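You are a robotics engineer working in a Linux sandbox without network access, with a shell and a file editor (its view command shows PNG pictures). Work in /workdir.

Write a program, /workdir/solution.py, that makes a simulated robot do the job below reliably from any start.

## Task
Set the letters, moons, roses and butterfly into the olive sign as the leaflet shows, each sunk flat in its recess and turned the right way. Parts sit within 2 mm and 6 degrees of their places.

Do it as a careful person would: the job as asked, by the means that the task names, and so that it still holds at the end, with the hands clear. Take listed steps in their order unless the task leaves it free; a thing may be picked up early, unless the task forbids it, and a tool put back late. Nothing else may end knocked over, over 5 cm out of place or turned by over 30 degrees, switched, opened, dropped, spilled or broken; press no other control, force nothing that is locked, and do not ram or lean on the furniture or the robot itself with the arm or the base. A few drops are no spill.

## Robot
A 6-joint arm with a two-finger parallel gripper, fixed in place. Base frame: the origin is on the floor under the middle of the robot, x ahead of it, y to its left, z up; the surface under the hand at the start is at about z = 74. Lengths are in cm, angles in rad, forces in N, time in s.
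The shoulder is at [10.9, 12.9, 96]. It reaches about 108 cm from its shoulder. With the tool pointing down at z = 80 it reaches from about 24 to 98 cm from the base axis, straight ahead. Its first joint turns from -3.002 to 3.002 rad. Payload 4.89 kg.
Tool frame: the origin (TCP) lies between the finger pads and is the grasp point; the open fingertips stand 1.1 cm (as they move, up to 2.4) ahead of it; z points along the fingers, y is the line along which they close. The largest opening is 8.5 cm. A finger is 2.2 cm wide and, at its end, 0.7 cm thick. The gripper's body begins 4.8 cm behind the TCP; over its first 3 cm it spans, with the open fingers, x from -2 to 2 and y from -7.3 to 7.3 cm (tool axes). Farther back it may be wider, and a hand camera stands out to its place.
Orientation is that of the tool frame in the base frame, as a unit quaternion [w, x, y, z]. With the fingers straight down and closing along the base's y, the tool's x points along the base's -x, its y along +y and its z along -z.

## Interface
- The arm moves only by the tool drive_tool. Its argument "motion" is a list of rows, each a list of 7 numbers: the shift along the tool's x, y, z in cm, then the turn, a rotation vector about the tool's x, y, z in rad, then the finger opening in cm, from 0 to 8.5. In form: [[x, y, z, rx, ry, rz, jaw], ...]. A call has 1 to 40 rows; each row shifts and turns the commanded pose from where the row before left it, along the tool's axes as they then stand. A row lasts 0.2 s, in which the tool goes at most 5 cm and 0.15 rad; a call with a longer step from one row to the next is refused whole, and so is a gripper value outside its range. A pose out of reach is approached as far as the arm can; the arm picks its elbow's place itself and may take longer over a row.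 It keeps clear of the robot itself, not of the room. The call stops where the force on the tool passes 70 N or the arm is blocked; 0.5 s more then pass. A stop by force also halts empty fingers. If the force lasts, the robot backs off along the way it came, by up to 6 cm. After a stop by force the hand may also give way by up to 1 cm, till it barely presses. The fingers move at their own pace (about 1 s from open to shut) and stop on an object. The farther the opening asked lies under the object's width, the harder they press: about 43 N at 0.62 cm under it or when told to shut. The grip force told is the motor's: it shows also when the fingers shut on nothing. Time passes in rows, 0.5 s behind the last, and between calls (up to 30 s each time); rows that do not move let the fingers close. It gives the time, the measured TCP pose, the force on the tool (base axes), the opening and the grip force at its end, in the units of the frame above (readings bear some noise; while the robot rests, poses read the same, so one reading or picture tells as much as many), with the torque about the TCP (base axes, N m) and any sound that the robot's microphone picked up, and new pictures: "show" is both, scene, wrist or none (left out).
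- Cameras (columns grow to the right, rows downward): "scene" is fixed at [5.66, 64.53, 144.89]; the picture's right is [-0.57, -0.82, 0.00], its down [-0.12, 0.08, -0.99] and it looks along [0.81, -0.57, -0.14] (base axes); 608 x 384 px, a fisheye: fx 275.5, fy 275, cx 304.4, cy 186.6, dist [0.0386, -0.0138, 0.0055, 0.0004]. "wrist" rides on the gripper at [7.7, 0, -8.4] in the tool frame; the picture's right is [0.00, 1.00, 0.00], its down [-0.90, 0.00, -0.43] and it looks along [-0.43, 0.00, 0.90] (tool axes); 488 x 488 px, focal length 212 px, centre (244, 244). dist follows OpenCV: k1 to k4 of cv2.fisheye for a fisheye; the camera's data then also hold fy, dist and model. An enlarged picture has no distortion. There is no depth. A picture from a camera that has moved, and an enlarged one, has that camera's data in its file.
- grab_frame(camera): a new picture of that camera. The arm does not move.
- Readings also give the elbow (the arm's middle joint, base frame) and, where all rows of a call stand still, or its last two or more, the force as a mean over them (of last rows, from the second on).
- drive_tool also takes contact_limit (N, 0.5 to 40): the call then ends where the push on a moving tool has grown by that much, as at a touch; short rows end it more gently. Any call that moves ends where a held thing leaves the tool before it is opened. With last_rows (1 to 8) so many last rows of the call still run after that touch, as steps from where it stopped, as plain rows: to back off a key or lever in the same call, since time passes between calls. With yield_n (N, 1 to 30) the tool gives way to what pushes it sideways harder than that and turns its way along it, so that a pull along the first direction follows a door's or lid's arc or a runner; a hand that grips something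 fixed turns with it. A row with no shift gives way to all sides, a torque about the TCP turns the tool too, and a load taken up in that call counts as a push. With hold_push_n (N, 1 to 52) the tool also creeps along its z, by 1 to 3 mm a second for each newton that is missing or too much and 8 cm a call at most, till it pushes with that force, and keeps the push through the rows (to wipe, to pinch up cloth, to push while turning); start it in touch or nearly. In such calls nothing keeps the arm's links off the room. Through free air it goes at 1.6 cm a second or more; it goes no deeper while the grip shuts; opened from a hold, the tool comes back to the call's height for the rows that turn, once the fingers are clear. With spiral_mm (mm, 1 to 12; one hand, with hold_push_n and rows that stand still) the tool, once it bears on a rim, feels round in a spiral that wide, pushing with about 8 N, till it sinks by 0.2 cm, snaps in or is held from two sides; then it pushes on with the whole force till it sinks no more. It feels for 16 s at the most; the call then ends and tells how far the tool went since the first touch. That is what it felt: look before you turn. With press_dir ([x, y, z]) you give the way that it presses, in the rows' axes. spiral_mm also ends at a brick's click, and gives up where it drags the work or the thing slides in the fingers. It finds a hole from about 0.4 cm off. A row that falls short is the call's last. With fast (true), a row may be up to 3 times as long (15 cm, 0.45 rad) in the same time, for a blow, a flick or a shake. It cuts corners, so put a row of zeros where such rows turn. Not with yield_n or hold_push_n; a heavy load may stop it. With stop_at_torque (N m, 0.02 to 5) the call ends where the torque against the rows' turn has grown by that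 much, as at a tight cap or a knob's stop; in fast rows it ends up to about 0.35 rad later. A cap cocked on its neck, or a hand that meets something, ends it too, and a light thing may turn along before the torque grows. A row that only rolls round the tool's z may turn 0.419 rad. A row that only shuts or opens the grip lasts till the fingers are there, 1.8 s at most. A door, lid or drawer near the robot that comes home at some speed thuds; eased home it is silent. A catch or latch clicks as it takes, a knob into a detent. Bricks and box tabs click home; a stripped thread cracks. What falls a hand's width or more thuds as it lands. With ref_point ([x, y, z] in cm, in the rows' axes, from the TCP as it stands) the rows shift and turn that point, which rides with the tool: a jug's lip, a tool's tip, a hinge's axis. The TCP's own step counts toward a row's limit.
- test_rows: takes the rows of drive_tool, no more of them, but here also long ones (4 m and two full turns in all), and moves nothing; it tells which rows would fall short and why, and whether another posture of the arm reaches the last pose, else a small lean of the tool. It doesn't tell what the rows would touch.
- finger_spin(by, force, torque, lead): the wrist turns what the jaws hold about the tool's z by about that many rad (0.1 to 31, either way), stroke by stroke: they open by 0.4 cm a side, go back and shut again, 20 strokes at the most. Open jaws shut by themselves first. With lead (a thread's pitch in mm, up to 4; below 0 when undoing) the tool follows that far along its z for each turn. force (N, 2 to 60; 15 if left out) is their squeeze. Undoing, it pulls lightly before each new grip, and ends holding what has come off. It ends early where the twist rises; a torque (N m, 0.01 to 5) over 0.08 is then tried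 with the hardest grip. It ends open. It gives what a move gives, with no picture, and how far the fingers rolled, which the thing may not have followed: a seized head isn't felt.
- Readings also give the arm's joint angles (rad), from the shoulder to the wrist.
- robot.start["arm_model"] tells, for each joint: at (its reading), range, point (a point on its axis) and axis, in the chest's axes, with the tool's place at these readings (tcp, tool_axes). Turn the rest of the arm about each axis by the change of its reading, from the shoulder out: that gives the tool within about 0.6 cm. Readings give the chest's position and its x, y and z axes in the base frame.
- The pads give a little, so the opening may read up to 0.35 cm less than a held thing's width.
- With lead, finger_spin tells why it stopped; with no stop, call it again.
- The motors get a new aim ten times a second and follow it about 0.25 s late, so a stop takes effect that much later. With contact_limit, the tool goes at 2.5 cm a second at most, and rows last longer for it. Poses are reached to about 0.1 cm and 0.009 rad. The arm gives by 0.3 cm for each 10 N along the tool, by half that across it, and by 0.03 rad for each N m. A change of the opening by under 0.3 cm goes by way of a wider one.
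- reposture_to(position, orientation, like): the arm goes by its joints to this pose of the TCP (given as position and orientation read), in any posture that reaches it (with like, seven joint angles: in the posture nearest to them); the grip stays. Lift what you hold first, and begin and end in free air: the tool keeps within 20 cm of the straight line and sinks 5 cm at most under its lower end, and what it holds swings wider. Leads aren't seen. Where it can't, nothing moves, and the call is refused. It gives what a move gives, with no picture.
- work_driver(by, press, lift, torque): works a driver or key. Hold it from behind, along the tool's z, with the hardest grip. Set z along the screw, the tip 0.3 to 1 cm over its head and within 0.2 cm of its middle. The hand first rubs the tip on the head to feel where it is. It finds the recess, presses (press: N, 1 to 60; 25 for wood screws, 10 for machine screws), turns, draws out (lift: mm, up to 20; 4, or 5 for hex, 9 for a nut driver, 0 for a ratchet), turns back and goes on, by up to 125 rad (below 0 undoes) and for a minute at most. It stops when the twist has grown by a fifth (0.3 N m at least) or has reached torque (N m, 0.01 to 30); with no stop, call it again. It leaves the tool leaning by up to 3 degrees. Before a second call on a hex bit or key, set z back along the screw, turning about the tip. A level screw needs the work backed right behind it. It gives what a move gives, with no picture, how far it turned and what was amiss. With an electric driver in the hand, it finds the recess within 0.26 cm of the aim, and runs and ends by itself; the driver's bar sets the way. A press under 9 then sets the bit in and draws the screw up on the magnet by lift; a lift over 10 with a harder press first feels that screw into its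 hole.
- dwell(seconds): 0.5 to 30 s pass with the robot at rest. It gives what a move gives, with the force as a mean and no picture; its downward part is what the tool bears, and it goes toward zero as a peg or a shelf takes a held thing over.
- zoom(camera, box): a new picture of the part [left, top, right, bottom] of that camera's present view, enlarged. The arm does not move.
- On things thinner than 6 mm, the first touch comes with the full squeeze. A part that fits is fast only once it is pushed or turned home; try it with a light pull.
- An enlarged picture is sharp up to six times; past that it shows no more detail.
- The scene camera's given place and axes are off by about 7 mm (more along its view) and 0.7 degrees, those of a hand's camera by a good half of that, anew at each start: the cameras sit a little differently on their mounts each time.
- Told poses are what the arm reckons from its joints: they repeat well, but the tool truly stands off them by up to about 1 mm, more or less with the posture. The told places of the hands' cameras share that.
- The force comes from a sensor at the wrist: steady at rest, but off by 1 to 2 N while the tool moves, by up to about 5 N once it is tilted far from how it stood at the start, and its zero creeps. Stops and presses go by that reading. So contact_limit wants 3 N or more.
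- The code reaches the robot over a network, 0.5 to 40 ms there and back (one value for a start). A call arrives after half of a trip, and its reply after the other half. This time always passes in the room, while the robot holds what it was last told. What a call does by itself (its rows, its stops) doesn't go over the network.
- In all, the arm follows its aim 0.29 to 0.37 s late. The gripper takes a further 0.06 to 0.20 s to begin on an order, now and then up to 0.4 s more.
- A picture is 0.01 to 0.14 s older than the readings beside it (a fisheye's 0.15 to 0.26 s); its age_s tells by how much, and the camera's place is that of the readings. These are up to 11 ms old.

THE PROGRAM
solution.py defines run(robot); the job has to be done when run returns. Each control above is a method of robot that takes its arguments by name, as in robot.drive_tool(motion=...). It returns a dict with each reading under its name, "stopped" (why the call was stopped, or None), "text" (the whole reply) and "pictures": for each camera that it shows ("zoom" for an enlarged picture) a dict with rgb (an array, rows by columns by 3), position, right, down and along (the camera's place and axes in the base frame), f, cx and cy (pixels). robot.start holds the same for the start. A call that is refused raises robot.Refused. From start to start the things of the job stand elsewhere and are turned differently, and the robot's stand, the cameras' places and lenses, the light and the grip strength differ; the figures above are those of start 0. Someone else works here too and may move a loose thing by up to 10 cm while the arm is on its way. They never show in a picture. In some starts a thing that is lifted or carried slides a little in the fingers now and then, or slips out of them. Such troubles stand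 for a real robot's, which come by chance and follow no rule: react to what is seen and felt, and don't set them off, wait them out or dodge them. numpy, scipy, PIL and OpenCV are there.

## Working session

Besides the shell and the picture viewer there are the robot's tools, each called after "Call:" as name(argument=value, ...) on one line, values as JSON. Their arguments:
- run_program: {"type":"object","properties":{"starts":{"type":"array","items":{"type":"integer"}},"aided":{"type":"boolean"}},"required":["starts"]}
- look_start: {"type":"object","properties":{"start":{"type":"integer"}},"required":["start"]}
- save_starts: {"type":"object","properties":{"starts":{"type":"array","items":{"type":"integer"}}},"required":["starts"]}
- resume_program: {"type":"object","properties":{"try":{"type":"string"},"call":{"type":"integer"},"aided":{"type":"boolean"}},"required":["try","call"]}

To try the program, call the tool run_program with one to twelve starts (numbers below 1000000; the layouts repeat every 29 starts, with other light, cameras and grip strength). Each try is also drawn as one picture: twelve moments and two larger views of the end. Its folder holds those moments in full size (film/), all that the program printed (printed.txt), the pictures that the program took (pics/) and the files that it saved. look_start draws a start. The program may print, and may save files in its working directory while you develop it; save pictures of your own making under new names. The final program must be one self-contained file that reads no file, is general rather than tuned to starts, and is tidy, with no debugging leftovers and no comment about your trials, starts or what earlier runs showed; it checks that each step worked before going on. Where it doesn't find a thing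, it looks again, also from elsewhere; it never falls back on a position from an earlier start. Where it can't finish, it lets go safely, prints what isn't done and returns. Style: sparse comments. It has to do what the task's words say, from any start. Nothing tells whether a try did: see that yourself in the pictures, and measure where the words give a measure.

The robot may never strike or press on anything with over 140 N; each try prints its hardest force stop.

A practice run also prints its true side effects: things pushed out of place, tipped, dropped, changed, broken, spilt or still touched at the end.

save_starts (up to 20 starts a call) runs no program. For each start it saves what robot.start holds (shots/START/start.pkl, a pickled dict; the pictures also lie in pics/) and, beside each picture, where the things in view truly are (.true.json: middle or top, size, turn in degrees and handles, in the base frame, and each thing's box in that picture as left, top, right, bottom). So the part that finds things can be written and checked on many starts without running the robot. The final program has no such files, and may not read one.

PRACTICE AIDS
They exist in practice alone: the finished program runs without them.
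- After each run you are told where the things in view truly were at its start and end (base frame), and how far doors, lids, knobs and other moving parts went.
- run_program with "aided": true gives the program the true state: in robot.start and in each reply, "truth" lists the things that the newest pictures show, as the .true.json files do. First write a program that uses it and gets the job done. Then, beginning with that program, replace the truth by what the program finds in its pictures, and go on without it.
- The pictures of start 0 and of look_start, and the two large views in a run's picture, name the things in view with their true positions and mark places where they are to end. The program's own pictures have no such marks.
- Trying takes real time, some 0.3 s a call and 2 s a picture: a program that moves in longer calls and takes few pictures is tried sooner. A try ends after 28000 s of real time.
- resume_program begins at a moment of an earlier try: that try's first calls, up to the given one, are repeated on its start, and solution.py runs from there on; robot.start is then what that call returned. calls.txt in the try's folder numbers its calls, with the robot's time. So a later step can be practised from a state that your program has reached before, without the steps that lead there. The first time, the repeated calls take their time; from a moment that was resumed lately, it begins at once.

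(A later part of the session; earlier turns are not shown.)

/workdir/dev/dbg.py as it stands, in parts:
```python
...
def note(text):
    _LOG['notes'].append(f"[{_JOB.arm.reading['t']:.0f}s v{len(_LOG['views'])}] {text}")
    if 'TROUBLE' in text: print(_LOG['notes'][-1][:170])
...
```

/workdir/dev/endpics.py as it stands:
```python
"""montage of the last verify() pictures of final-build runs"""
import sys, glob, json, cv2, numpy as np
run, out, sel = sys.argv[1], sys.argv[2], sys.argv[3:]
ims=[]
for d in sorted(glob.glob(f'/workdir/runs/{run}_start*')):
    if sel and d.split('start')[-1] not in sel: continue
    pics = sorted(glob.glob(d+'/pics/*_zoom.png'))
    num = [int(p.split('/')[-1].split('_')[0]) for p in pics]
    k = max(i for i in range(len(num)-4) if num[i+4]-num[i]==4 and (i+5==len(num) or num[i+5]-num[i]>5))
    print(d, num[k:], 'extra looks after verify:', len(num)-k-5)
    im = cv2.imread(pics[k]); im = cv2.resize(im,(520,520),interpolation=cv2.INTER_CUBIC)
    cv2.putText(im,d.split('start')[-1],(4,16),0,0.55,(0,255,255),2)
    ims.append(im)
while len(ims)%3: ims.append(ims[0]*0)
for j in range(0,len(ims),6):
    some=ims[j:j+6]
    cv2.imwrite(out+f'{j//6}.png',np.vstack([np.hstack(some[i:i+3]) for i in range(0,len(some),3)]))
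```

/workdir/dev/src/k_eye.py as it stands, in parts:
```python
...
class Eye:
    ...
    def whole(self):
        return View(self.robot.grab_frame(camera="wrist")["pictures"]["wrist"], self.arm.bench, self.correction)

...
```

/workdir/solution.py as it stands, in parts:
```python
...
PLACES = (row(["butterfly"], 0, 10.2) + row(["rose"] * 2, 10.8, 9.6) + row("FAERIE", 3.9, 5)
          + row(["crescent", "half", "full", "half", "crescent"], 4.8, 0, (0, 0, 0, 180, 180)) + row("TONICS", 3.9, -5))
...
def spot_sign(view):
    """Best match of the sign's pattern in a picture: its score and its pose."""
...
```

View /tmp/lf.png

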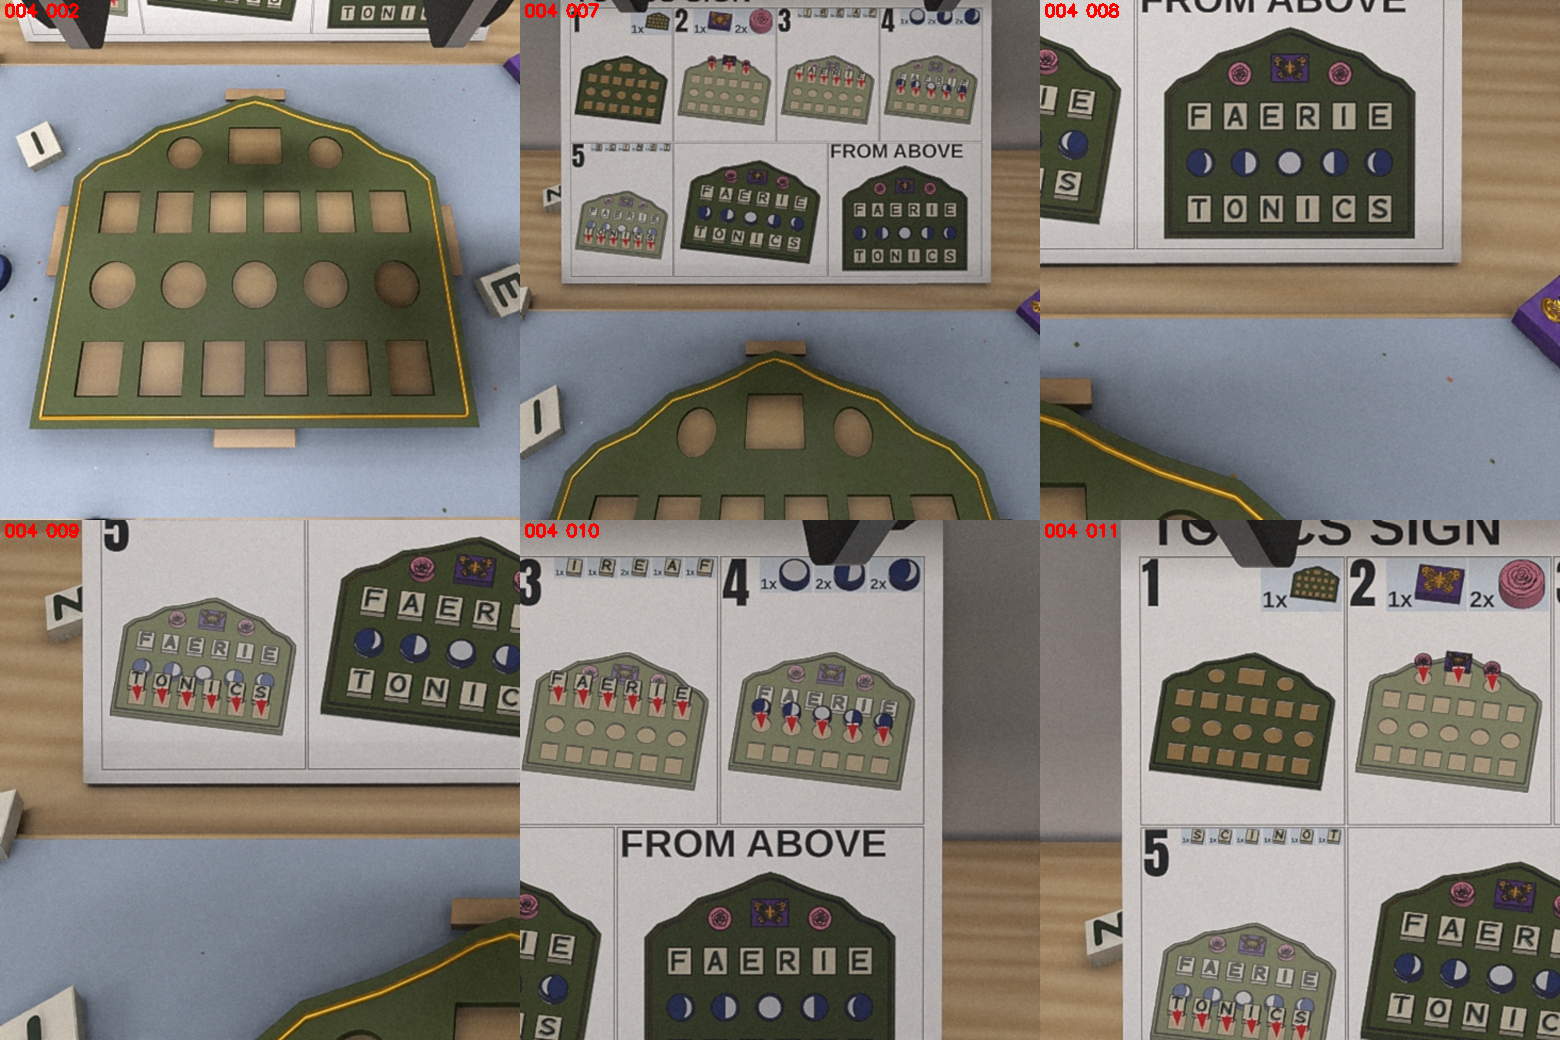

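```bash
cd /workdir; cat runs/022_start757352/printed.txt; awk '{$1="";$2="";$3="";print}' runs/022_*/calls.txt | sort | uniq -c | sort -rn | head -20; for d in runs/022_*; do echo $d $(wc -l < $d/calls.txt) $(tail -1 $d/calls.txt); done; cat runs/022_start757352/pics/100_zoom.json 2>/dev/null | head -c 400; ls runs/022_start757352/pics | head -30 | tr '\n' ' '
```

```text
All parts are set in.
   3203    drive_tool
   1271    zoom
      7    grab_frame
runs/022_start108907 407 407 900.6 s zoom
runs/022_start164975 322 322 688.2 s zoom
runs/022_start200004 382 382 817.5 s zoom
runs/022_start238273 385 385 821.5 s zoom
runs/022_start298616 392 392 820.7 s zoom
runs/022_start316363 399 399 857.0 s zoom
runs/022_start327102 377 377 819.3 s zoom
runs/022_start58606 353 353 773.0 s zoom
runs/022_start591809 342 342 736.4 s zoom
runs/022_start757352 432 432 993.6 s zoom
runs/022_start765636 338 338 762.0 s zoom
runs/022_start786353 352 352 812.2 s zoom
000_scene.json 000_scene.png 000_wrist.json 000_wrist.png 002_wrist.json 002_wrist.png 005_zoom.json 005_zoom.png 007_zoom.json 007_zoom.png 010_zoom.json 010_zoom.png 012_zoom.json 012_zoom.png 020_zoom.json 020_zoom.png 023_zoom.json 023_zoom.png 026_zoom.json 026_zoom.png 030_zoom.json 030_zoom.png 033_zoom.json 033_zoom.png 035_zoom.json 035_zoom.png 038_zoom.json 038_zoom.png 041_zoom.json 041_zoom.png 
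```

```bash
cd /workdir; md5sum solution.py dev/final_v1.py; grep -n "except (Trouble" -B8 -A6 dev/src/*.py; cat dev/final.py
```

```text
6670410572fa2ebf7a21bd9dcd9b0837  solution.py
6670410572fa2ebf7a21bd9dcd9b0837  dev/final_v1.py
dev/src/m_job.py-408-    def fill(self, index):
dev/src/m_job.py-409-        for _ in range(10):
dev/src/m_job.py-410-            try:
dev/src/m_job.py-411-                self.stock.review()
dev/src/m_job.py-412-                part = self.stock.find(index)
dev/src/m_job.py-413-                if part is None:
dev/src/m_job.py-414-                    return
dev/src/m_job.py-415-                self.advance(part, index)
dev/src/m_job.py:416:            except (Trouble, self.robot.Refused) as trouble:
dev/src/m_job.py-417-                note(f"TROUBLE {index}: {trouble} ({str(self.arm.reading['stopped'])[:40]})")
dev/src/m_job.py-418-                self.recover()
dev/src/m_job.py-419-
dev/src/m_job.py-420-    def run(self):
dev/src/m_job.py-421-        stock = self.stock
dev/src/m_job.py-422-        if not self.eye.find_sign():
import glob,re
s=''.join(open(f).read() for f in sorted(glob.glob('/workdir/dev/src/[a-z]_*.py')))
s=''.join(l for l in s.splitlines(True) if not re.match(r'\s*(note\(|log\(|text \+?= )',l))
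s=s.replace(' as trouble:',':').replace('        step = inv(self.sign @ place) @ T\n','')
s=s.replace('before, (in_hand, fit) = in_hand, pose_in_hand(','in_hand, fit = pose_in_hand(')
s=s.rstrip('\n')+'\n'
compile(s,'solution.py','exec'); open('/workdir/solution.py','w').write(s)
for i,l in enumerate(s.split('\n'),1):
    if len(l)>120: print(i,len(l),l.strip())
print(s.count('\n'),'lines')
```

```bash
cd /workdir/dev; python - <<'E'
p='src/m_job.py'; s=open(p).read()
old='''                note(f"TROUBLE {index}: {trouble} ({str(self.arm.reading['stopped'])[:40]})")
'''
assert s.count(old)==1
s=s.replace(old, old+'''                print(f"Trying again ({PLACES[index][0]}): {trouble}.")
''')
open(p,'w').write(s)
p='final.py'; s=open(p).read()
s=s.replace("s.replace(' as trouble:',':').replace(","s.replace(")
open(p,'w').write(s)
p='src/k_eye.py'
E
grep -n "score, sign = spot_sign(self.whole())" -A3 src/*.py
python final.py; diff final_v1.py ../solution.py
```

```text
src/k_eye.py:81:        score, sign = spot_sign(self.whole())
src/k_eye.py-82-        note(f"glance {target.round()} lean {lean / DEG:.0f} yaw {(yaw - bearing) / DEG:.0f} score {score:.2f} at {sign[:2, 3].round(1)} {arm.reading['stopped']}")
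src/k_eye.py-83-        return score, sign
src/k_eye.py-84-
1773 lines
1746c1746,1747
<             except (Trouble, self.robot.Refused):
---
>             except (Trouble, self.robot.Refused) as trouble:
>                 print(f"Trying again ({PLACES[index][0]}): {trouble}.")
```

```bash
cd /workdir/dev; python - <<'E'
import re
p='src/k_eye.py'; s=open(p).read()
s,n=re.subn(r'        score, sign = spot_sign\(self.whole\(\)\)\n        note\(.*\n        return score, sign\n','        return spot_sign(self.whole())\n',s); assert n==1
s=s.rstrip('\n')+'\n\n\n'
open(p,'w').write(s)
E
python final.py; diff final_v1.py ../solution.py; cp ../solution.py final_v2.py; md5sum final_v2.py
```

```text
1774 lines
1296,1297c1296
<         score, sign = spot_sign(self.whole())
<         return score, sign
---
>         return spot_sign(self.whole())
1342a1342,1343
> 
> 
1746c1747,1748
<             except (Trouble, self.robot.Refused):
---
>             except (Trouble, self.robot.Refused) as trouble:
>                 print(f"Trying again ({PLACES[index][0]}): {trouble}.")
3e5f3237cfbba757c18204d0416813fb  final_v2.py
```

Call:
run_program(starts=[475019,779333,769342,759186,268646,18964,677618,616391,671423,3925,35741,439372])

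```text
start 475019: the program ran to its end; ended at 777 s after 363 calls; force stops 0; side effects: none; picture: runs/023_start475019/film.png
truly, at the start (base frame, cm): letter f tile middle [75.9, 41.6, 75.7], turned 18.0 degrees; letter a tile middle [54.0, 21.2, 75.3], turned -3.0 degrees; letter e tile middle [14.1, 51.7, 74.6], turned 94.0 degrees; letter r tile middle [23.6, 62.2, 75.7], turned 101.0 degrees; letter i tile middle [14.8, 63.3, 75.7], turned -128.0 degrees; letter e tile middle [48.7, 29.2, 75.7], turned 75.0 degrees; letter t tile middle [65.3, 26.2, 75.7], turned 57.0 degrees; letter o tile middle [56.6, 37.3, 75.7], turned 5.0 degrees; letter n tile middle [24.7, 56.0, 75.7], turned -70.0 degrees; letter i tile middle [40.7, 84.2, 74.6], turned 63.0 degrees; letter c tile middle [42.8, 77.0, 75.7], turned -118.0 degrees; letter s tile middle [37.0, 80.8, 75.7], turned 128.0 degrees; crescent moon middle [31.7, 69.4, 75.7], turned -62.0 degrees; half moon middle [26.9, 49.3, 75.4], turned -14.0 degrees; full moon middle [69.9, 44.9, 75.7], turned 39.0 degrees; half moon middle [31.6, 61.6, 75.7], turned 156.0 degrees
truly, at the end (base frame, cm): letter f tile middle [42.0, 60.7, 76.7], turned -44.0 degrees; letter a tile middle [44.7, 58.0, 76.7], turned -44.0 degrees; letter e tile middle [56.0, 47.1, 76.7], turned -44.0 degrees; letter r tile middle [50.4, 52.5, 76.7], turned -44.0 degrees; letter i tile middle [53.2, 49.8, 76.7], turned 136.0 degrees; letter e tile middle [47.5, 55.2, 76.7], turned -44.0 degrees; letter t tile middle [35.0, 53.4, 76.7], turned -44.0 degrees; letter o tile middle [37.8, 50.8, 76.7], turned 136.0 degrees; letter n tile middle [40.6, 48.0, 76.7], turned -44.0 degrees; letter i tile middle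 [43.4, 45.3, 76.7], turned 136.0 degrees; letter c tile middle [46.2, 42.6, 76.7], turned -44.0 degrees; letter s tile middle [49.1, 39.9, 76.7], turned -44.0 degrees; crescent moon middle [52.4, 43.7, 76.7], turned 137.0 degrees; half moon middle [48.9, 47.0, 76.7], turned 137.0 degrees; full moon middle [45.5, 50.3, 76.7], turned 14.0 degrees; half moon middle [42.0, 53.7, 76.7], turned -44.0 degrees
Trying again (butterfly): the part slipped out.
Trying again (E): the part slipped out.
Trying again (I): the part slipped out.
Trying again (half): the part lies otherwise than thought.
All parts are set in.

start 779333: the program ran to its end; ended at 698 s after 329 calls; force stops 0; side effects: none; picture: runs/023_start779333/film.png
truly, at the start (base frame, cm): letter f tile middle [58.8, 44.1, 75.7], turned 46.0 degrees; letter a tile middle [64.2, 50.1, 75.7], turned 57.0 degrees; letter e tile middle [16.1, 68.6, 75.7], turned -90.0 degrees; letter r tile middle [29.0, 46.5, 75.3], turned 27.0 degrees; letter i tile middle [12.2, 60.3, 74.6], turned -10.0 degrees; letter e tile middle [59.8, 60.4, 75.7], turned 136.0 degrees; letter t tile middle [78.4, 45.6, 75.2], turned 40.0 degrees; letter o tile middle [58.3, 34.1, 75.7], turned 30.0 degrees; letter n tile middle [11.2, 53.3, 74.6], turned -13.0 degrees; letter i tile middle [40.0, 92.3, 74.6], turned 150.0 degrees; letter c tile middle [20.2, 64.8, 75.7], turned -138.0 degrees; letter s tile middle [32.5, 83.7, 75.7], turned 89.0 degrees; crescent moon middle [39.7, 80.6, 75.7], turned -138.0 degrees; half moon middle [23.3, 61.1, 75.7], turned -53.0 degrees; full moon middle [63.8, 39.6, 75.7], turned 50.0 degrees; half moon middle [28.3, 66.0, 75.7], turned -46.0 degrees
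truly, at the end (base frame, cm): letter f tile middle [38.5, 64.3, 76.7], turned -46.0 degrees; letter a tile middle [41.2, 61.6, 76.7], turned -45.0 degrees; letter e tile middle [44.0, 58.8, 76.7], turned -45.0 degrees; letter r tile middle [46.7, 56.0, 76.7], turned -45.0 degrees; letter i tile middle [49.4, 53.2, 76.7], turned 135.0 degrees; letter e tile middle [52.2, 50.5, 76.7], turned -46.0 degrees; letter t tile middle [31.4, 57.3, 76.7], turned -45.0 degrees; letter o tile middle [34.1, 54.5, 76.7], turned -45.0 degrees; letter n tile middle [36.8, 51.8, 76.7], turned 134.0 degrees; letter i tile middle [39.6, 49.0, 76.7], turned -46.0 degrees; letter c tile middle [42.3, 46.2, 76.7], turned -45.0 degrees; letter s tile middle [45.0, 43.4, 76.7], turned -45.0 degrees; crescent moon middle [48.5, 47.0, 76.7], turned 136.0 degrees; half moon middle [45.1, 50.5, 76.7], turned 136.0 degrees; full moon middle [41.8, 53.8, 76.7], turned 169.0 degrees; half moon middle [38.4, 57.3, 76.7], turned -46.0 degrees
Trying again (R): the part lies otherwise than thought.
All parts are set in.

start 769342: the program ran to its end; ended at 867 s after 400 calls; force stops 0; side effects: none; picture: runs/023_start769342/film.png
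truly, at the start (base frame, cm): letter f tile middle [47.0, 32.2, 75.7], turned 137.0 degrees; letter a tile middle [66.6, 44.8, 75.7], turned 146.0 degrees; letter e tile middle [5.4, 55.6, 74.6], turned 64.0 degrees; letter r tile middle [20.9, 42.3, 74.6], turned -65.0 degrees; letter i tile middle [5.6, 62.8, 75.2], turned -45.0 degrees; letter e tile middle [61.9, 51.3, 75.7], turned 33.0 degrees; letter t tile middle [29.0, 43.3, 75.7], turned -108.0 degrees; letter o tile middle [51.8, 43.7, 75.7], turned 134.0 degrees; letter n tile middle [14.6, 52.9, 75.3], turned 49.0 degrees; letter i tile middle [36.2, 91.0, 74.6], turned 13.0 degrees; letter c tile middle [16.6, 63.9, 75.7], turned -56.0 degrees; letter s tile middle [27.3, 74.7, 75.7], turned -177.0 degrees; crescent moon middle [19.2, 77.6, 75.7], turned -149.0 degrees; half moon middle [12.0, 67.7, 75.7], turned -151.0 degrees; full moon middle [60.7, 42.1, 75.7], turned -136.0 degrees; half moon middle [21.2, 66.0, 75.7], turned -46.0 degrees
truly, at the end (base frame, cm): letter f tile middle [31.3, 64.2, 76.7], turned -44.0 degrees; letter a tile middle [34.1, 61.5, 76.7], turned -44.0 degrees; letter e tile middle [36.9, 58.7, 76.7], turned -44.0 degrees; letter r tile middle [39.7, 56.0, 76.7], turned -44.0 degrees; letter i tile middle [32.7, 48.9, 76.7], turned -44.0 degrees; letter e tile middle [45.3, 50.6, 76.7], turned -44.0 degrees; letter t tile middle [24.4, 57.0, 76.7], turned -44.0 degrees; letter o tile middle [27.1, 54.2, 76.7], turned -44.0 degrees; letter n tile middle [29.9, 51.5, 76.7], turned 136.0 degrees; letter i tile middle [42.5, 53.3, 76.7], turned 136.0 degrees; letter c tile middle [35.5, 46.0, 76.7], turned -44.0 degrees; letter s tile middle [38.3, 43.4, 76.7],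 turned -44.0 degrees; crescent moon middle [28.0, 60.5, 76.7], turned -43.0 degrees; half moon middle [31.4, 57.1, 76.7], turned -43.0 degrees; full moon middle [34.8, 53.8, 76.7], turned 15.0 degrees; half moon middle [38.3, 50.4, 76.7], turned 138.0 degrees
Trying again (N): the part lies otherwise than thought.
All parts are set in.

start 759186: the program ran to its end; ended at 948 s after 492 calls; force stops 0; side effects: none; picture: runs/023_start759186/film.png
truly, at the start (base frame, cm): letter f tile middle [60.5, 54.9, 75.7], turned 34.0 degrees; letter a tile middle [57.8, 27.9, 75.3], turned -107.0 degrees; letter e tile middle [10.0, 73.3, 75.7], turned -138.0 degrees; letter r tile middle [30.6, 74.7, 75.7], turned 99.0 degrees; letter i tile middle [34.6, 85.3, 75.7], turned -117.0 degrees; letter e tile middle [79.0, 55.0, 74.6], turned 5.0 degrees; letter t tile middle [30.8, 35.8, 74.6], turned 13.0 degrees; letter o tile middle [55.0, 41.9, 75.7], turned 51.0 degrees; letter n tile middle [28.7, 50.3, 75.7], turned -128.0 degrees; letter i tile middle [59.6, 62.2, 75.7], turned 148.0 degrees; letter c tile middle [8.2, 67.3, 75.3], turned -25.0 degrees; letter s tile middle [23.8, 55.2, 75.7], turned 112.0 degrees; crescent moon middle [27.5, 82.1, 75.7], turned 177.0 degrees; half moon middle [14.2, 51.6, 74.6], turned 164.0 degrees; full moon middle [62.1, 47.7, 75.7], turned -133.0 degrees; half moon middle [16.2, 66.0, 75.7], turned -29.0 degrees
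truly, at the end (base frame, cm): letter f tile middle [35.0, 67.7, 76.7], turned -45.0 degrees; letter a tile middle [37.7, 64.9, 76.7], turned -45.0 degrees; letter e tile middle [48.8, 53.9, 76.7], turned -45.0 degrees; letter r tile middle [43.3, 59.4, 76.7], turned -45.0 degrees; letter i tile middle [36.2, 52.3, 76.7], turned 135.0 degrees; letter e tile middle [40.5, 62.2, 76.7], turned -45.0 degrees; letter t tile middle [27.9, 60.7, 76.7], turned -45.0 degrees; letter o tile middle [30.7, 57.9, 76.7], turned 135.0 degrees; letter n tile middle [33.4, 55.2, 76.7], turned -45.0 degrees; letter i tile middle [46.0, 56.7, 76.7], turned -45.0 degrees; letter c tile middle [38.9, 49.6, 76.7], turned -45.0 degrees; letter s tile middle [41.7, 46.9, 76.7], turned -45.0 degrees; crescent moon middle [31.6, 64.1, 76.7], turned -45.0 degrees; half moon middle [35.0, 60.7, 76.7], turned -44.0 degrees; full moon middle [38.4, 57.3, 76.7], turned -125.0 degrees; half moon middle [41.7, 53.9, 76.7], turned 135.0 degrees
Trying again (full): the part slipped out.
All parts are set in.

start 268646: the program ran to its end; ended at 721 s after 352 calls; force stops 0; side effects: none; picture: runs/023_start268646/film.png
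truly, at the start (base frame, cm): letter f tile middle [75.8, 45.4, 75.7], turned -44.0 degrees; letter a tile middle [47.5, 35.8, 75.5], turned 166.0 degrees; letter e tile middle [38.9, 89.0, 75.7], turned 47.0 degrees; letter r tile middle [14.7, 66.3, 74.6], turned 36.0 degrees; letter i tile middle [28.6, 73.6, 75.7], turned -64.0 degrees; letter e tile middle [61.0, 66.8, 75.7], turned -50.0 degrees; letter t tile middle [47.8, 19.5, 74.6], turned 51.0 degrees; letter n tile middle [24.2, 81.7, 75.7], turned 167.0 degrees; letter i tile middle [27.4, 63.8, 75.7], turned 170.0 degrees; letter c tile middle [41.9, 40.9, 75.4], turned -73.0 degrees; letter s tile middle [41.3, 76.9, 75.7], turned -161.0 degrees; crescent moon middle [30.7, 81.6, 75.7], turned 137.0 degrees; half moon middle [22.6, 59.4, 74.6], turned -127.0 degrees; full moon middle [63.6, 45.6, 75.7], turned 103.0 degrees; half moon middle [31.8, 69.6, 75.7], turned -46.0 degrees; crescent moon middle [54.5, 39.0, 75.7], turned -141.0 degrees
truly, at the end (base frame, cm): letter f tile middle [42.0, 67.7, 76.7], turned -45.0 degrees; letter a tile middle [44.8, 65.0, 76.7], turned -44.0 degrees; letter e tile middle [55.8, 54.0, 76.7], turned -45.0 degrees; letter r tile middle [50.3, 59.5, 76.7], turned -45.0 degrees; letter i tile middle [53.1, 56.7, 76.7], turned -45.0 degrees; letter e tile middle [47.5, 62.2, 76.7], turned -45.0 degrees; letter t tile middle [35.0, 60.6, 76.7], turned -45.0 degrees; letter o tile middle [37.7, 57.8, 76.7], turned -45.0 degrees; letter n tile middle [40.5, 55.1, 76.7], turned -45.0 degrees; letter i tile middle [43.3, 52.4, 76.7], turned -44.0 degrees; letter c tile middle [46.1, 49.6, 76.7], turned -45.0 degrees; letter s tile middle [48.8, 46.9, 76.7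], turned -45.0 degrees; crescent moon middle [52.2, 50.6, 76.7], turned 137.0 degrees; half moon middle [48.8, 53.9, 76.7], turned 135.0 degrees; full moon middle [45.4, 57.3, 76.7], turned 100.0 degrees; half moon middle [42.0, 60.7, 76.7], turned -44.0 degrees
Trying again (I): the part is gone.
All parts are set in.

start 18964: the program ran to its end; ended at 667 s after 342 calls; force stops 0; side effects: none; picture: runs/023_start18964/film.png
truly, at the start (base frame, cm): letter f tile middle [89.7, 21.4, 75.7], turned 32.0 degrees; letter a tile middle [81.7, 8.8, 75.7], turned -148.0 degrees; letter e tile middle [54.2, 21.0, 75.3], turned 179.0 degrees; letter r tile middle [60.5, 65.1, 74.6], turned -110.0 degrees; letter i tile middle [62.6, 16.7, 75.7], turned -179.0 degrees; letter e tile middle [71.7, 49.5, 75.7], turned 126.0 degrees; letter t tile middle [51.8, 26.2, 75.7], turned -19.0 degrees; letter o tile middle [86.7, 13.2, 75.7], turned 117.0 degrees; letter n tile middle [51.6, 74.6, 74.6], turned 32.0 degrees; letter i tile middle [46.7, 32.1, 75.7], turned -130.0 degrees; letter c tile middle [59.4, 57.4, 75.7], turned 6.0 degrees; letter s tile middle [40.4, 54.7, 75.7], turned 108.0 degrees; crescent moon middle [55.5, 61.2, 75.7], turned -30.0 degrees; half moon middle [39.8, 40.8, 75.7], turned 34.0 degrees; full moon middle [84.4, 19.9, 75.7], turned -38.0 degrees; half moon middle [49.5, 44.8, 75.7], turned -46.0 degrees
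truly, at the end (base frame, cm): letter f tile middle [59.7, 43.0, 76.7], turned -44.0 degrees; letter a tile middle [62.5, 40.3, 76.7], turned -44.0 degrees; letter e tile middle [73.7, 29.5, 76.7], turned -44.0 degrees; letter r tile middle [68.1, 34.9, 76.7], turned -44.0 degrees; letter i tile middle [61.2, 27.7, 76.7], turned 136.0 degrees; letter e tile middle [65.3, 37.6, 76.7], turned -44.0 degrees; letter t tile middle [52.7, 35.9, 76.7], turned -44.0 degrees; letter o tile middle [55.6, 33.1, 76.7], turned -44.0 degrees; letter n tile middle [58.4, 30.4, 76.7], turned -44.0 degrees; letter i tile middle [70.9, 32.2, 76.7], turned 136.0 degrees; letter c tile middle [64.0, 25.0, 76.7], turned -44.0 degrees; letter s tile middle [66.7, 22.2, 76.7], turned -44.0 degrees; crescent moon middle [70.1, 26.0, 76.7], turned 135.0 degrees; half moon middle [66.7, 29.3, 76.7], turned 137.0 degrees; full moon middle [63.3, 32.7, 76.7], turned 148.0 degrees; half moon middle [59.8, 36.0, 76.7], turned -44.0 degrees
Trying again (rose): the part lies otherwise than thought.
Trying again (full): the part is gone.
Trying again (T): the part lies otherwise than thought.
All parts are set in.

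start 677618: the program ran to its end; ended at 738 s after 372 calls; force stops 0; side effects: none; picture: runs/023_start677618/film.png
truly, at the start (base frame, cm): letter f tile middle [68.6, 30.1, 75.7], turned -170.0 degrees; letter a tile middle [54.9, 23.1, 75.7], turned 169.0 degrees; letter e tile middle [36.6, 36.3, 74.6], turned -79.0 degrees; letter r tile middle [20.3, 43.4, 74.6], turned -93.0 degrees; letter i tile middle [56.4, 64.7, 75.7], turned -91.0 degrees; letter e tile middle [68.0, 51.9, 75.7], turned 42.0 degrees; letter t tile middle [78.9, 45.8, 75.2], turned 2.0 degrees; letter o tile middle [61.9, 21.9, 75.7], turned -82.0 degrees; letter n tile middle [12.7, 63.6, 75.5], turned 157.0 degrees; letter i tile middle [43.0, 86.4, 74.6], turned 163.0 degrees; letter c tile middle [23.2, 67.7, 75.7], turned 42.0 degrees; letter s tile middle [13.2, 45.5, 74.6], turned 133.0 degrees; crescent moon middle [33.4, 75.5, 75.7], turned -14.0 degrees; half moon middle [23.6, 59.3, 75.7], turned 44.0 degrees; full moon middle [63.4, 39.3, 75.7], turned 137.0 degrees; half moon middle [26.7, 63.1, 75.7], turned 29.0 degrees
truly, at the end (base frame, cm): letter f tile middle [42.0, 60.7, 76.7], turned -45.0 degrees; letter a tile middle [44.8, 58.0, 76.7], turned -45.0 degrees; letter e tile middle [47.5, 55.2, 76.7], turned -45.0 degrees; letter r tile middle [50.2, 52.4, 76.7], turned -45.0 degrees; letter i tile middle [43.1, 45.4, 76.7], turned -45.0 degrees; letter e tile middle [55.7, 46.9, 76.7], turned -45.0 degrees; letter t tile middle [34.9, 53.7, 76.7], turned -46.0 degrees; letter o tile middle [37.6, 51.0, 76.7], turned 135.0 degrees; letter n tile middle [40.4, 48.2, 76.7], turned 135.0 degrees; letter i tile middle [53.0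, 49.7, 76.7], turned -45.0 degrees; letter c tile middle [45.9, 42.6, 76.7], turned -45.0 degrees; letter s tile middle [48.6, 39.8, 76.7], turned -45.0 degrees; crescent moon middle [38.6, 57.1, 76.7], turned -45.0 degrees; half moon middle [48.7, 46.8, 76.7], turned 137.0 degrees; full moon middle [45.3, 50.3, 76.7], turned -126.0 degrees; half moon middle [42.0, 53.7, 76.7], turned -45.0 degrees
Trying again (N): the part is gone.
All parts are set in.

start 616391: the program ran to its end; ended at 705 s after 348 calls; force stops 0; side effects: none; picture: runs/023_start616391/film.png
truly, at the start (base frame, cm): letter f tile middle [47.1, -65.0, 74.6], turned -74.0 degrees; letter a tile middle [68.7, -59.2, 75.7], turned -10.0 degrees; letter e tile middle [45.4, -5.8, 74.6], turned 105.0 degrees; letter r tile middle [64.4, -7.1, 75.7], turned -61.0 degrees; letter i tile middle [59.3, -6.6, 75.7], turned -67.0 degrees; letter e tile middle [47.9, -38.9, 75.2], turned 124.0 degrees; letter t tile middle [58.6, -59.7, 75.7], turned -32.0 degrees; letter o tile middle [70.7, -53.9, 75.7], turned 26.0 degrees; letter n tile middle [92.4, -9.6, 74.6], turned -51.0 degrees; letter i tile middle [75.7, -18.3, 75.7], turned -83.0 degrees; letter c tile middle [77.2, -11.8, 75.7], turned -175.0 degrees; letter s tile middle [86.5, -9.9, 74.6], turned 30.0 degrees; crescent moon middle [66.9, -15.5, 75.7], turned -5.0 degrees; half moon middle [40.2, -24.9, 74.6], turned -18.0 degrees; full moon middle [75.2, -61.9, 75.7], turned -47.0 degrees; half moon middle [61.7, -18.3, 75.7], turned -91.0 degrees
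truly, at the end (base frame, cm): letter f tile middle [67.5, -26.8, 76.7], turned -89.0 degrees; letter a tile middle [67.6, -30.7, 76.7], turned -89.0 degrees; letter e tile middle [67.6, -34.6, 76.7], turned -89.0 degrees; letter r tile middle [67.7, -38.5, 76.7], turned -89.0 degrees; letter i tile middle [67.7, -42.4, 76.7], turned 91.0 degrees; letter e tile middle [67.8, -46.3, 76.7], turned -89.0 degrees; letter t tile middle [57.5, -26.9, 76.7], turned -89.0 degrees; letter o tile middle [57.5, -30.9, 76.7], turned 91.0 degrees; letter n tile middle [57.6, -34.8, 76.7], turned 91.0 degrees; letter i tile middle [57.7, -38.6, 76.7], turned -89.0 degrees; letter c tile middle [57.7, -42.5, 76.7], turned -89.0 degrees; letter s tile middle [57.8, -46.4, 76.7], turned -89.0 degrees; crescent moon middle [62.8, -46.2, 76.7], turned 90.0 degrees; half moon middle [62.7, -41.4, 76.7], turned 92.0 degrees; full moon middle [62.6, -36.6, 76.7], turned -37.0 degrees; half moon middle [62.6, -31.8, 76.7], turned -89.0 degrees
Trying again (rose): the part lies otherwise than thought.
All parts are set in.

start 671423: the program ran to its end; ended at 781 s after 391 calls; force stops 0; side effects: none; picture: runs/023_start671423/film.png
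truly, at the start (base frame, cm): letter f tile middle [50.8, 49.9, 75.7], turned 70.0 degrees; letter a tile middle [48.9, 36.8, 75.7], turned 60.0 degrees; letter e tile middle [25.2, 79.2, 75.7], turned -46.0 degrees; letter r tile middle [15.7, 59.0, 75.3], turned 70.0 degrees; letter i tile middle [24.0, 96.0, 75.7], turned -134.0 degrees; letter e tile middle [74.2, 64.2, 74.6], turned -28.0 degrees; letter t tile middle [42.4, 41.7, 75.7], turned -60.0 degrees; letter o tile middle [20.8, 34.7, 74.6], turned -162.0 degrees; letter n tile middle [40.7, 80.8, 75.7], turned -70.0 degrees; letter i tile middle [7.6, 75.5, 75.7], turned 119.0 degrees; letter c tile middle [20.6, 83.6, 75.7], turned -172.0 degrees; letter s tile middle [27.3, 91.4, 75.7], turned 26.0 degrees; crescent moon middle [19.0, 91.5, 75.7], turned 156.0 degrees; half moon middle [14.8, 66.0, 75.7], turned -153.0 degrees; full moon middle [57.1, 51.3, 75.7], turned -70.0 degrees; half moon middle [16.3, 71.8, 75.7], turned 154.0 degrees
truly, at the end (base frame, cm): letter f tile middle [31.2, 71.2, 76.7], turned -44.0 degrees; letter a tile middle [34.1, 68.5, 76.7], turned -44.0 degrees; letter e tile middle [36.9, 65.9, 76.7], turned -44.0 degrees; letter r tile middle [39.7, 63.2, 76.7], turned -44.0 degrees; letter i tile middle [32.8, 55.9, 76.7], turned -43.0 degrees; letter e tile middle [45.3, 57.7, 76.7], turned -44.0 degrees; letter t tile middle [24.3, 63.9, 76.7], turned -44.0 degrees; letter o tile middle [27.1, 61.2, 76.7], turned -44.0 degrees; letter n tile middle [29.9, 58.6, 76.7], turned -44.0 degrees; letter i tile middle [42.5, 60.5, 76.7], turned -44.0 degrees; letter c tile middle [35.6, 53.1, 76.7], turned -44.0 degrees; letter s tile middle [38.4, 50.4, 76.7],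 turned -44.0 degrees; crescent moon middle [27.9, 67.5, 76.7], turned -44.0 degrees; half moon middle [31.4, 64.2, 76.7], turned -44.0 degrees; full moon middle [34.8, 60.8, 76.7], turned -68.0 degrees; half moon middle [38.3, 57.5, 76.7], turned 136.0 degrees
Trying again (F): the part is gone.
All parts are set in.

start 3925: the program ran to its end; ended at 787 s after 352 calls; force stops 0; side effects: none; picture: runs/023_start3925/film.png
truly, at the start (base frame, cm): letter f tile middle [63.1, 24.5, 75.7], turned 179.0 degrees; letter a tile middle [60.7, 38.3, 75.7], turned -114.0 degrees; letter e tile middle [42.2, 82.4, 74.6], turned 175.0 degrees; letter r tile middle [12.1, 41.5, 74.6], turned 87.0 degrees; letter i tile middle [12.7, 54.7, 74.6], turned 53.0 degrees; letter e tile middle [71.6, 37.1, 75.7], turned 142.0 degrees; letter t tile middle [40.8, 30.6, 75.7], turned -115.0 degrees; letter o tile middle [33.4, 23.8, 74.6], turned 122.0 degrees; letter n tile middle [46.5, 67.4, 75.7], turned 180.0 degrees; letter i tile middle [36.9, 91.3, 74.6], turned -21.0 degrees; letter c tile middle [13.8, 62.4, 75.7], turned -101.0 degrees; letter s tile middle [33.4, 80.5, 75.7], turned -170.0 degrees; crescent moon middle [35.4, 68.6, 75.7], turned -70.0 degrees; half moon middle [22.2, 46.3, 75.3], turned -89.0 degrees; full moon middle [67.4, 40.4, 75.7], turned 49.0 degrees; half moon middle [33.0, 61.4, 75.7], turned -128.0 degrees
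truly, at the end (base frame, cm): letter f tile middle [38.5, 57.4, 76.7], turned -45.0 degrees; letter a tile middle [41.3, 54.6, 76.7], turned -45.0 degrees; letter e tile middle [52.3, 43.6, 76.7], turned -45.0 degrees; letter r tile middle [46.8, 49.1, 76.7], turned -45.0 degrees; letter i tile middle [49.5, 46.3, 76.7], turned 135.0 degrees; letter e tile middle [44.0, 51.8, 76.7], turned -45.0 degrees; letter t tile middle [31.5, 50.3, 76.7], turned -45.0 degrees; letter o tile middle [34.2, 47.6, 76.7], turned 135.0 degrees; letter n tile middle [37.0, 44.8, 76.7], turned 135.0 degrees; letter i tile middle [39.7, 42.0, 76.7], turned -45.0 degrees; letter c tile middle [42.5, 39.3, 76.7], turned -45.0 degrees; letter s tile middle [45.2, 36.6, 76.7], turned -45.0 degrees; crescent moon middle [35.1, 53.7, 76.7], turned -45.0 degrees; half moon middle [45.2, 43.5, 76.7], turned 132.0 degrees; full moon middle [41.9, 47.0, 76.7], turned -101.0 degrees; half moon middle [38.5, 50.3, 76.7], turned -45.0 degrees
Trying again (E): the part slipped out.
All parts are set in.

start 35741: the program ran to its end; ended at 735 s after 360 calls; force stops 0; side effects: none; picture: runs/023_start35741/film.png
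truly, at the start (base frame, cm): letter f tile middle [54.1, 33.4, 75.7], turned 78.0 degrees; letter a tile middle [27.5, 34.8, 74.6], turned -163.0 degrees; letter e tile middle [33.9, 70.8, 75.7], turned -159.0 degrees; letter r tile middle [20.1, 73.8, 75.7], turned 119.0 degrees; letter i tile middle [33.6, 92.4, 74.6], turned 161.0 degrees; letter e tile middle [55.2, 40.7, 75.7], turned 100.0 degrees; letter t tile middle [65.3, 52.5, 75.7], turned 176.0 degrees; letter o tile middle [60.2, 45.3, 75.7], turned 102.0 degrees; letter n tile middle [11.3, 47.1, 74.6], turned -168.0 degrees; letter i tile middle [25.2, 48.8, 74.6], turned 137.0 degrees; letter c tile middle [42.2, 90.5, 74.6], turned -89.0 degrees; letter s tile middle [23.1, 80.9, 75.7], turned 152.0 degrees; crescent moon middle [26.0, 77.4, 75.7], turned 47.0 degrees; half moon middle [19.9, 54.1, 74.6], turned -33.0 degrees; full moon middle [63.1, 41.1, 75.7], turned -38.0 degrees; half moon middle [24.6, 63.8, 75.7], turned -135.0 degrees
truly, at the end (base frame, cm): letter f tile middle [38.4, 64.4, 76.7], turned -45.0 degrees; letter a tile middle [41.2, 61.6, 76.7], turned -45.0 degrees; letter e tile middle [43.9, 58.8, 76.7], turned -45.0 degrees; letter r tile middle [46.7, 56.0, 76.7], turned -45.0 degrees; letter i tile middle [49.4, 53.3, 76.7], turned -45.0 degrees; letter e tile middle [52.2, 50.5, 76.7], turned -45.0 degrees; letter t tile middle [31.3, 57.3, 76.7], turned -45.0 degrees; letter o tile middle [34.1, 54.5, 76.7], turned -45.0 degrees; letter n tile middle [36.8, 51.8, 76.7], turned -45.0 degrees; letter i tile middle [39.6, 49.0, 76.7], turned -45.0 degrees; letter c tile middle [42.4, 46.3, 76.7], turned -45.0 degrees; letter s tile middle [45.1, 43.5, 76.7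], turned -45.0 degrees; crescent moon middle [35.0, 60.7, 76.7], turned -45.0 degrees; half moon middle [45.2, 50.5, 76.7], turned 135.0 degrees; full moon middle [41.8, 54.0, 76.7], turned 73.0 degrees; half moon middle [38.4, 57.3, 76.7], turned -45.0 degrees
Trying again (rose): the part lies otherwise than thought.
All parts are set in.

start 439372: the program ran to its end; ended at 761 s after 355 calls; force stops 0; side effects: none; picture: runs/023_start439372/film.png
truly, at the start (base frame, cm): letter f tile middle [64.6, 49.8, 75.7], turned 11.0 degrees; letter a tile middle [61.4, 32.9, 74.6], turned 81.0 degrees; letter e tile middle [13.7, 43.3, 75.3], turned 169.0 degrees; letter r tile middle [20.6, 43.5, 75.3], turned -6.0 degrees; letter i tile middle [14.3, 88.0, 74.6], turned 33.0 degrees; letter e tile middle [73.1, 42.7, 74.6], turned 94.0 degrees; letter t tile middle [55.7, 76.0, 75.7], turned -116.0 degrees; letter o tile middle [55.0, 45.8, 75.7], turned 100.0 degrees; letter n tile middle [17.1, 68.3, 75.7], turned -4.0 degrees; letter i tile middle [4.4, 83.2, 74.6], turned 109.0 degrees; letter c tile middle [23.3, 71.0, 75.7], turned 73.0 degrees; letter s tile middle [21.0, 48.9, 75.7], turned -91.0 degrees; crescent moon middle [12.4, 62.0, 75.7], turned -56.0 degrees; half moon middle [38.7, 31.7, 74.6], turned -53.0 degrees; full moon middle [65.6, 63.7, 75.7], turned 7.0 degrees; half moon middle [23.3, 56.7, 75.7], turned -1.0 degrees
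truly, at the end (base frame, cm): letter f tile middle [31.7, 62.4, 76.7], turned 2.0 degrees; letter a tile middle [35.6, 62.6, 76.7], turned 2.0 degrees; letter e tile middle [39.5, 62.7, 76.7], turned 2.0 degrees; letter r tile middle [43.4, 62.8, 76.7], turned 2.0 degrees; letter i tile middle [43.8, 52.8, 76.7], turned -178.0 degrees; letter e tile middle [51.2, 63.2, 76.7], turned 2.0 degrees; letter t tile middle [32.1, 52.4, 76.7], turned 2.0 degrees; letter o tile middle [36.0, 52.5, 76.7], turned -178.0 degrees; letter n tile middle [39.8, 52.7, 76.7], turned -178.0 degrees; letter i tile middle [47.3, 63.0, 76.7], turned 2.0 degrees; letter c tile middle [47.6, 53.0, 76.7], turned 1.0 degrees; letter s tile middle [51.6, 53.2, 76.7], turned 2.0 degrees; crescent moon middle [32.1, 57.4, 76.7], turned 2.0 degrees; half moon middle [46.4, 58.0, 76.7], turned -178.0 degrees; full moon middle [41.7, 57.8, 76.7], turned 36.0 degrees; half moon middle [36.9, 57.6, 76.7], turned 2.0 degrees
Trying again (rose): the part slipped out.
Trying again (rose): the part lies otherwise than thought.
All parts are set in.
```

```bash
cd /workdir; md5sum solution.py dev/final_v2.py; cat runs/023_*/printed.txt | sed 's/(.*)//' | sort | uniq -c; python dev/endpics.py 023 /tmp/e23_
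```

```text
3e5f3237cfbba757c18204d0416813fb  solution.py
3e5f3237cfbba757c18204d0416813fb  dev/final_v2.py
     12 All parts are set in.
      4 Trying again : the part is gone.
      8 Trying again : the part lies otherwise than thought.
      6 Trying again : the part slipped out.
/workdir/runs/023_start18964 [375, 376, 377, 378, 379, 381, 383, 385, 387] extra looks after verify: 4
/workdir/runs/023_start268646 [377, 378, 379, 380, 381, 384, 386, 388, 390, 392, 394, 396, 398] extra looks after verify: 8
/workdir/runs/023_start35741 [391, 392, 393, 394, 395, 397, 399, 401, 403, 405, 407] extra looks after verify: 6
/workdir/runs/023_start3925 [387, 388, 389, 390, 391, 393, 395, 397, 399] extra looks after verify: 4
/workdir/runs/023_start439372 [387, 388, 389, 390, 391, 393, 395, 397, 399, 401, 403] extra looks after verify: 6
/workdir/runs/023_start475019 [403, 404, 405, 406, 407, 409, 411] extra looks after verify: 2
/workdir/runs/023_start616391 [380, 381, 382, 383, 384, 386, 388, 390, 392, 395, 397] extra looks after verify: 6
/workdir/runs/023_start671423 [427, 428, 429, 430, 431, 433, 435, 437, 439] extra looks after verify: 4
/workdir/runs/023_start677618 [402, 403, 404, 405, 406, 409, 411, 413, 415, 417, 419] extra looks after verify: 6
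/workdir/runs/023_start759186 [533, 534, 535, 536, 537, 539, 541, 543, 545] extra looks after verify: 4
/workdir/runs/023_start769342 [431, 432, 433, 434, 435, 437, 439, 441, 443, 445, 447, 449, 451] extra looks after verify: 8
/workdir/runs/023_start779333 [367, 368, 369, 370, 371, 373, 375] extra looks after verify: 2
```

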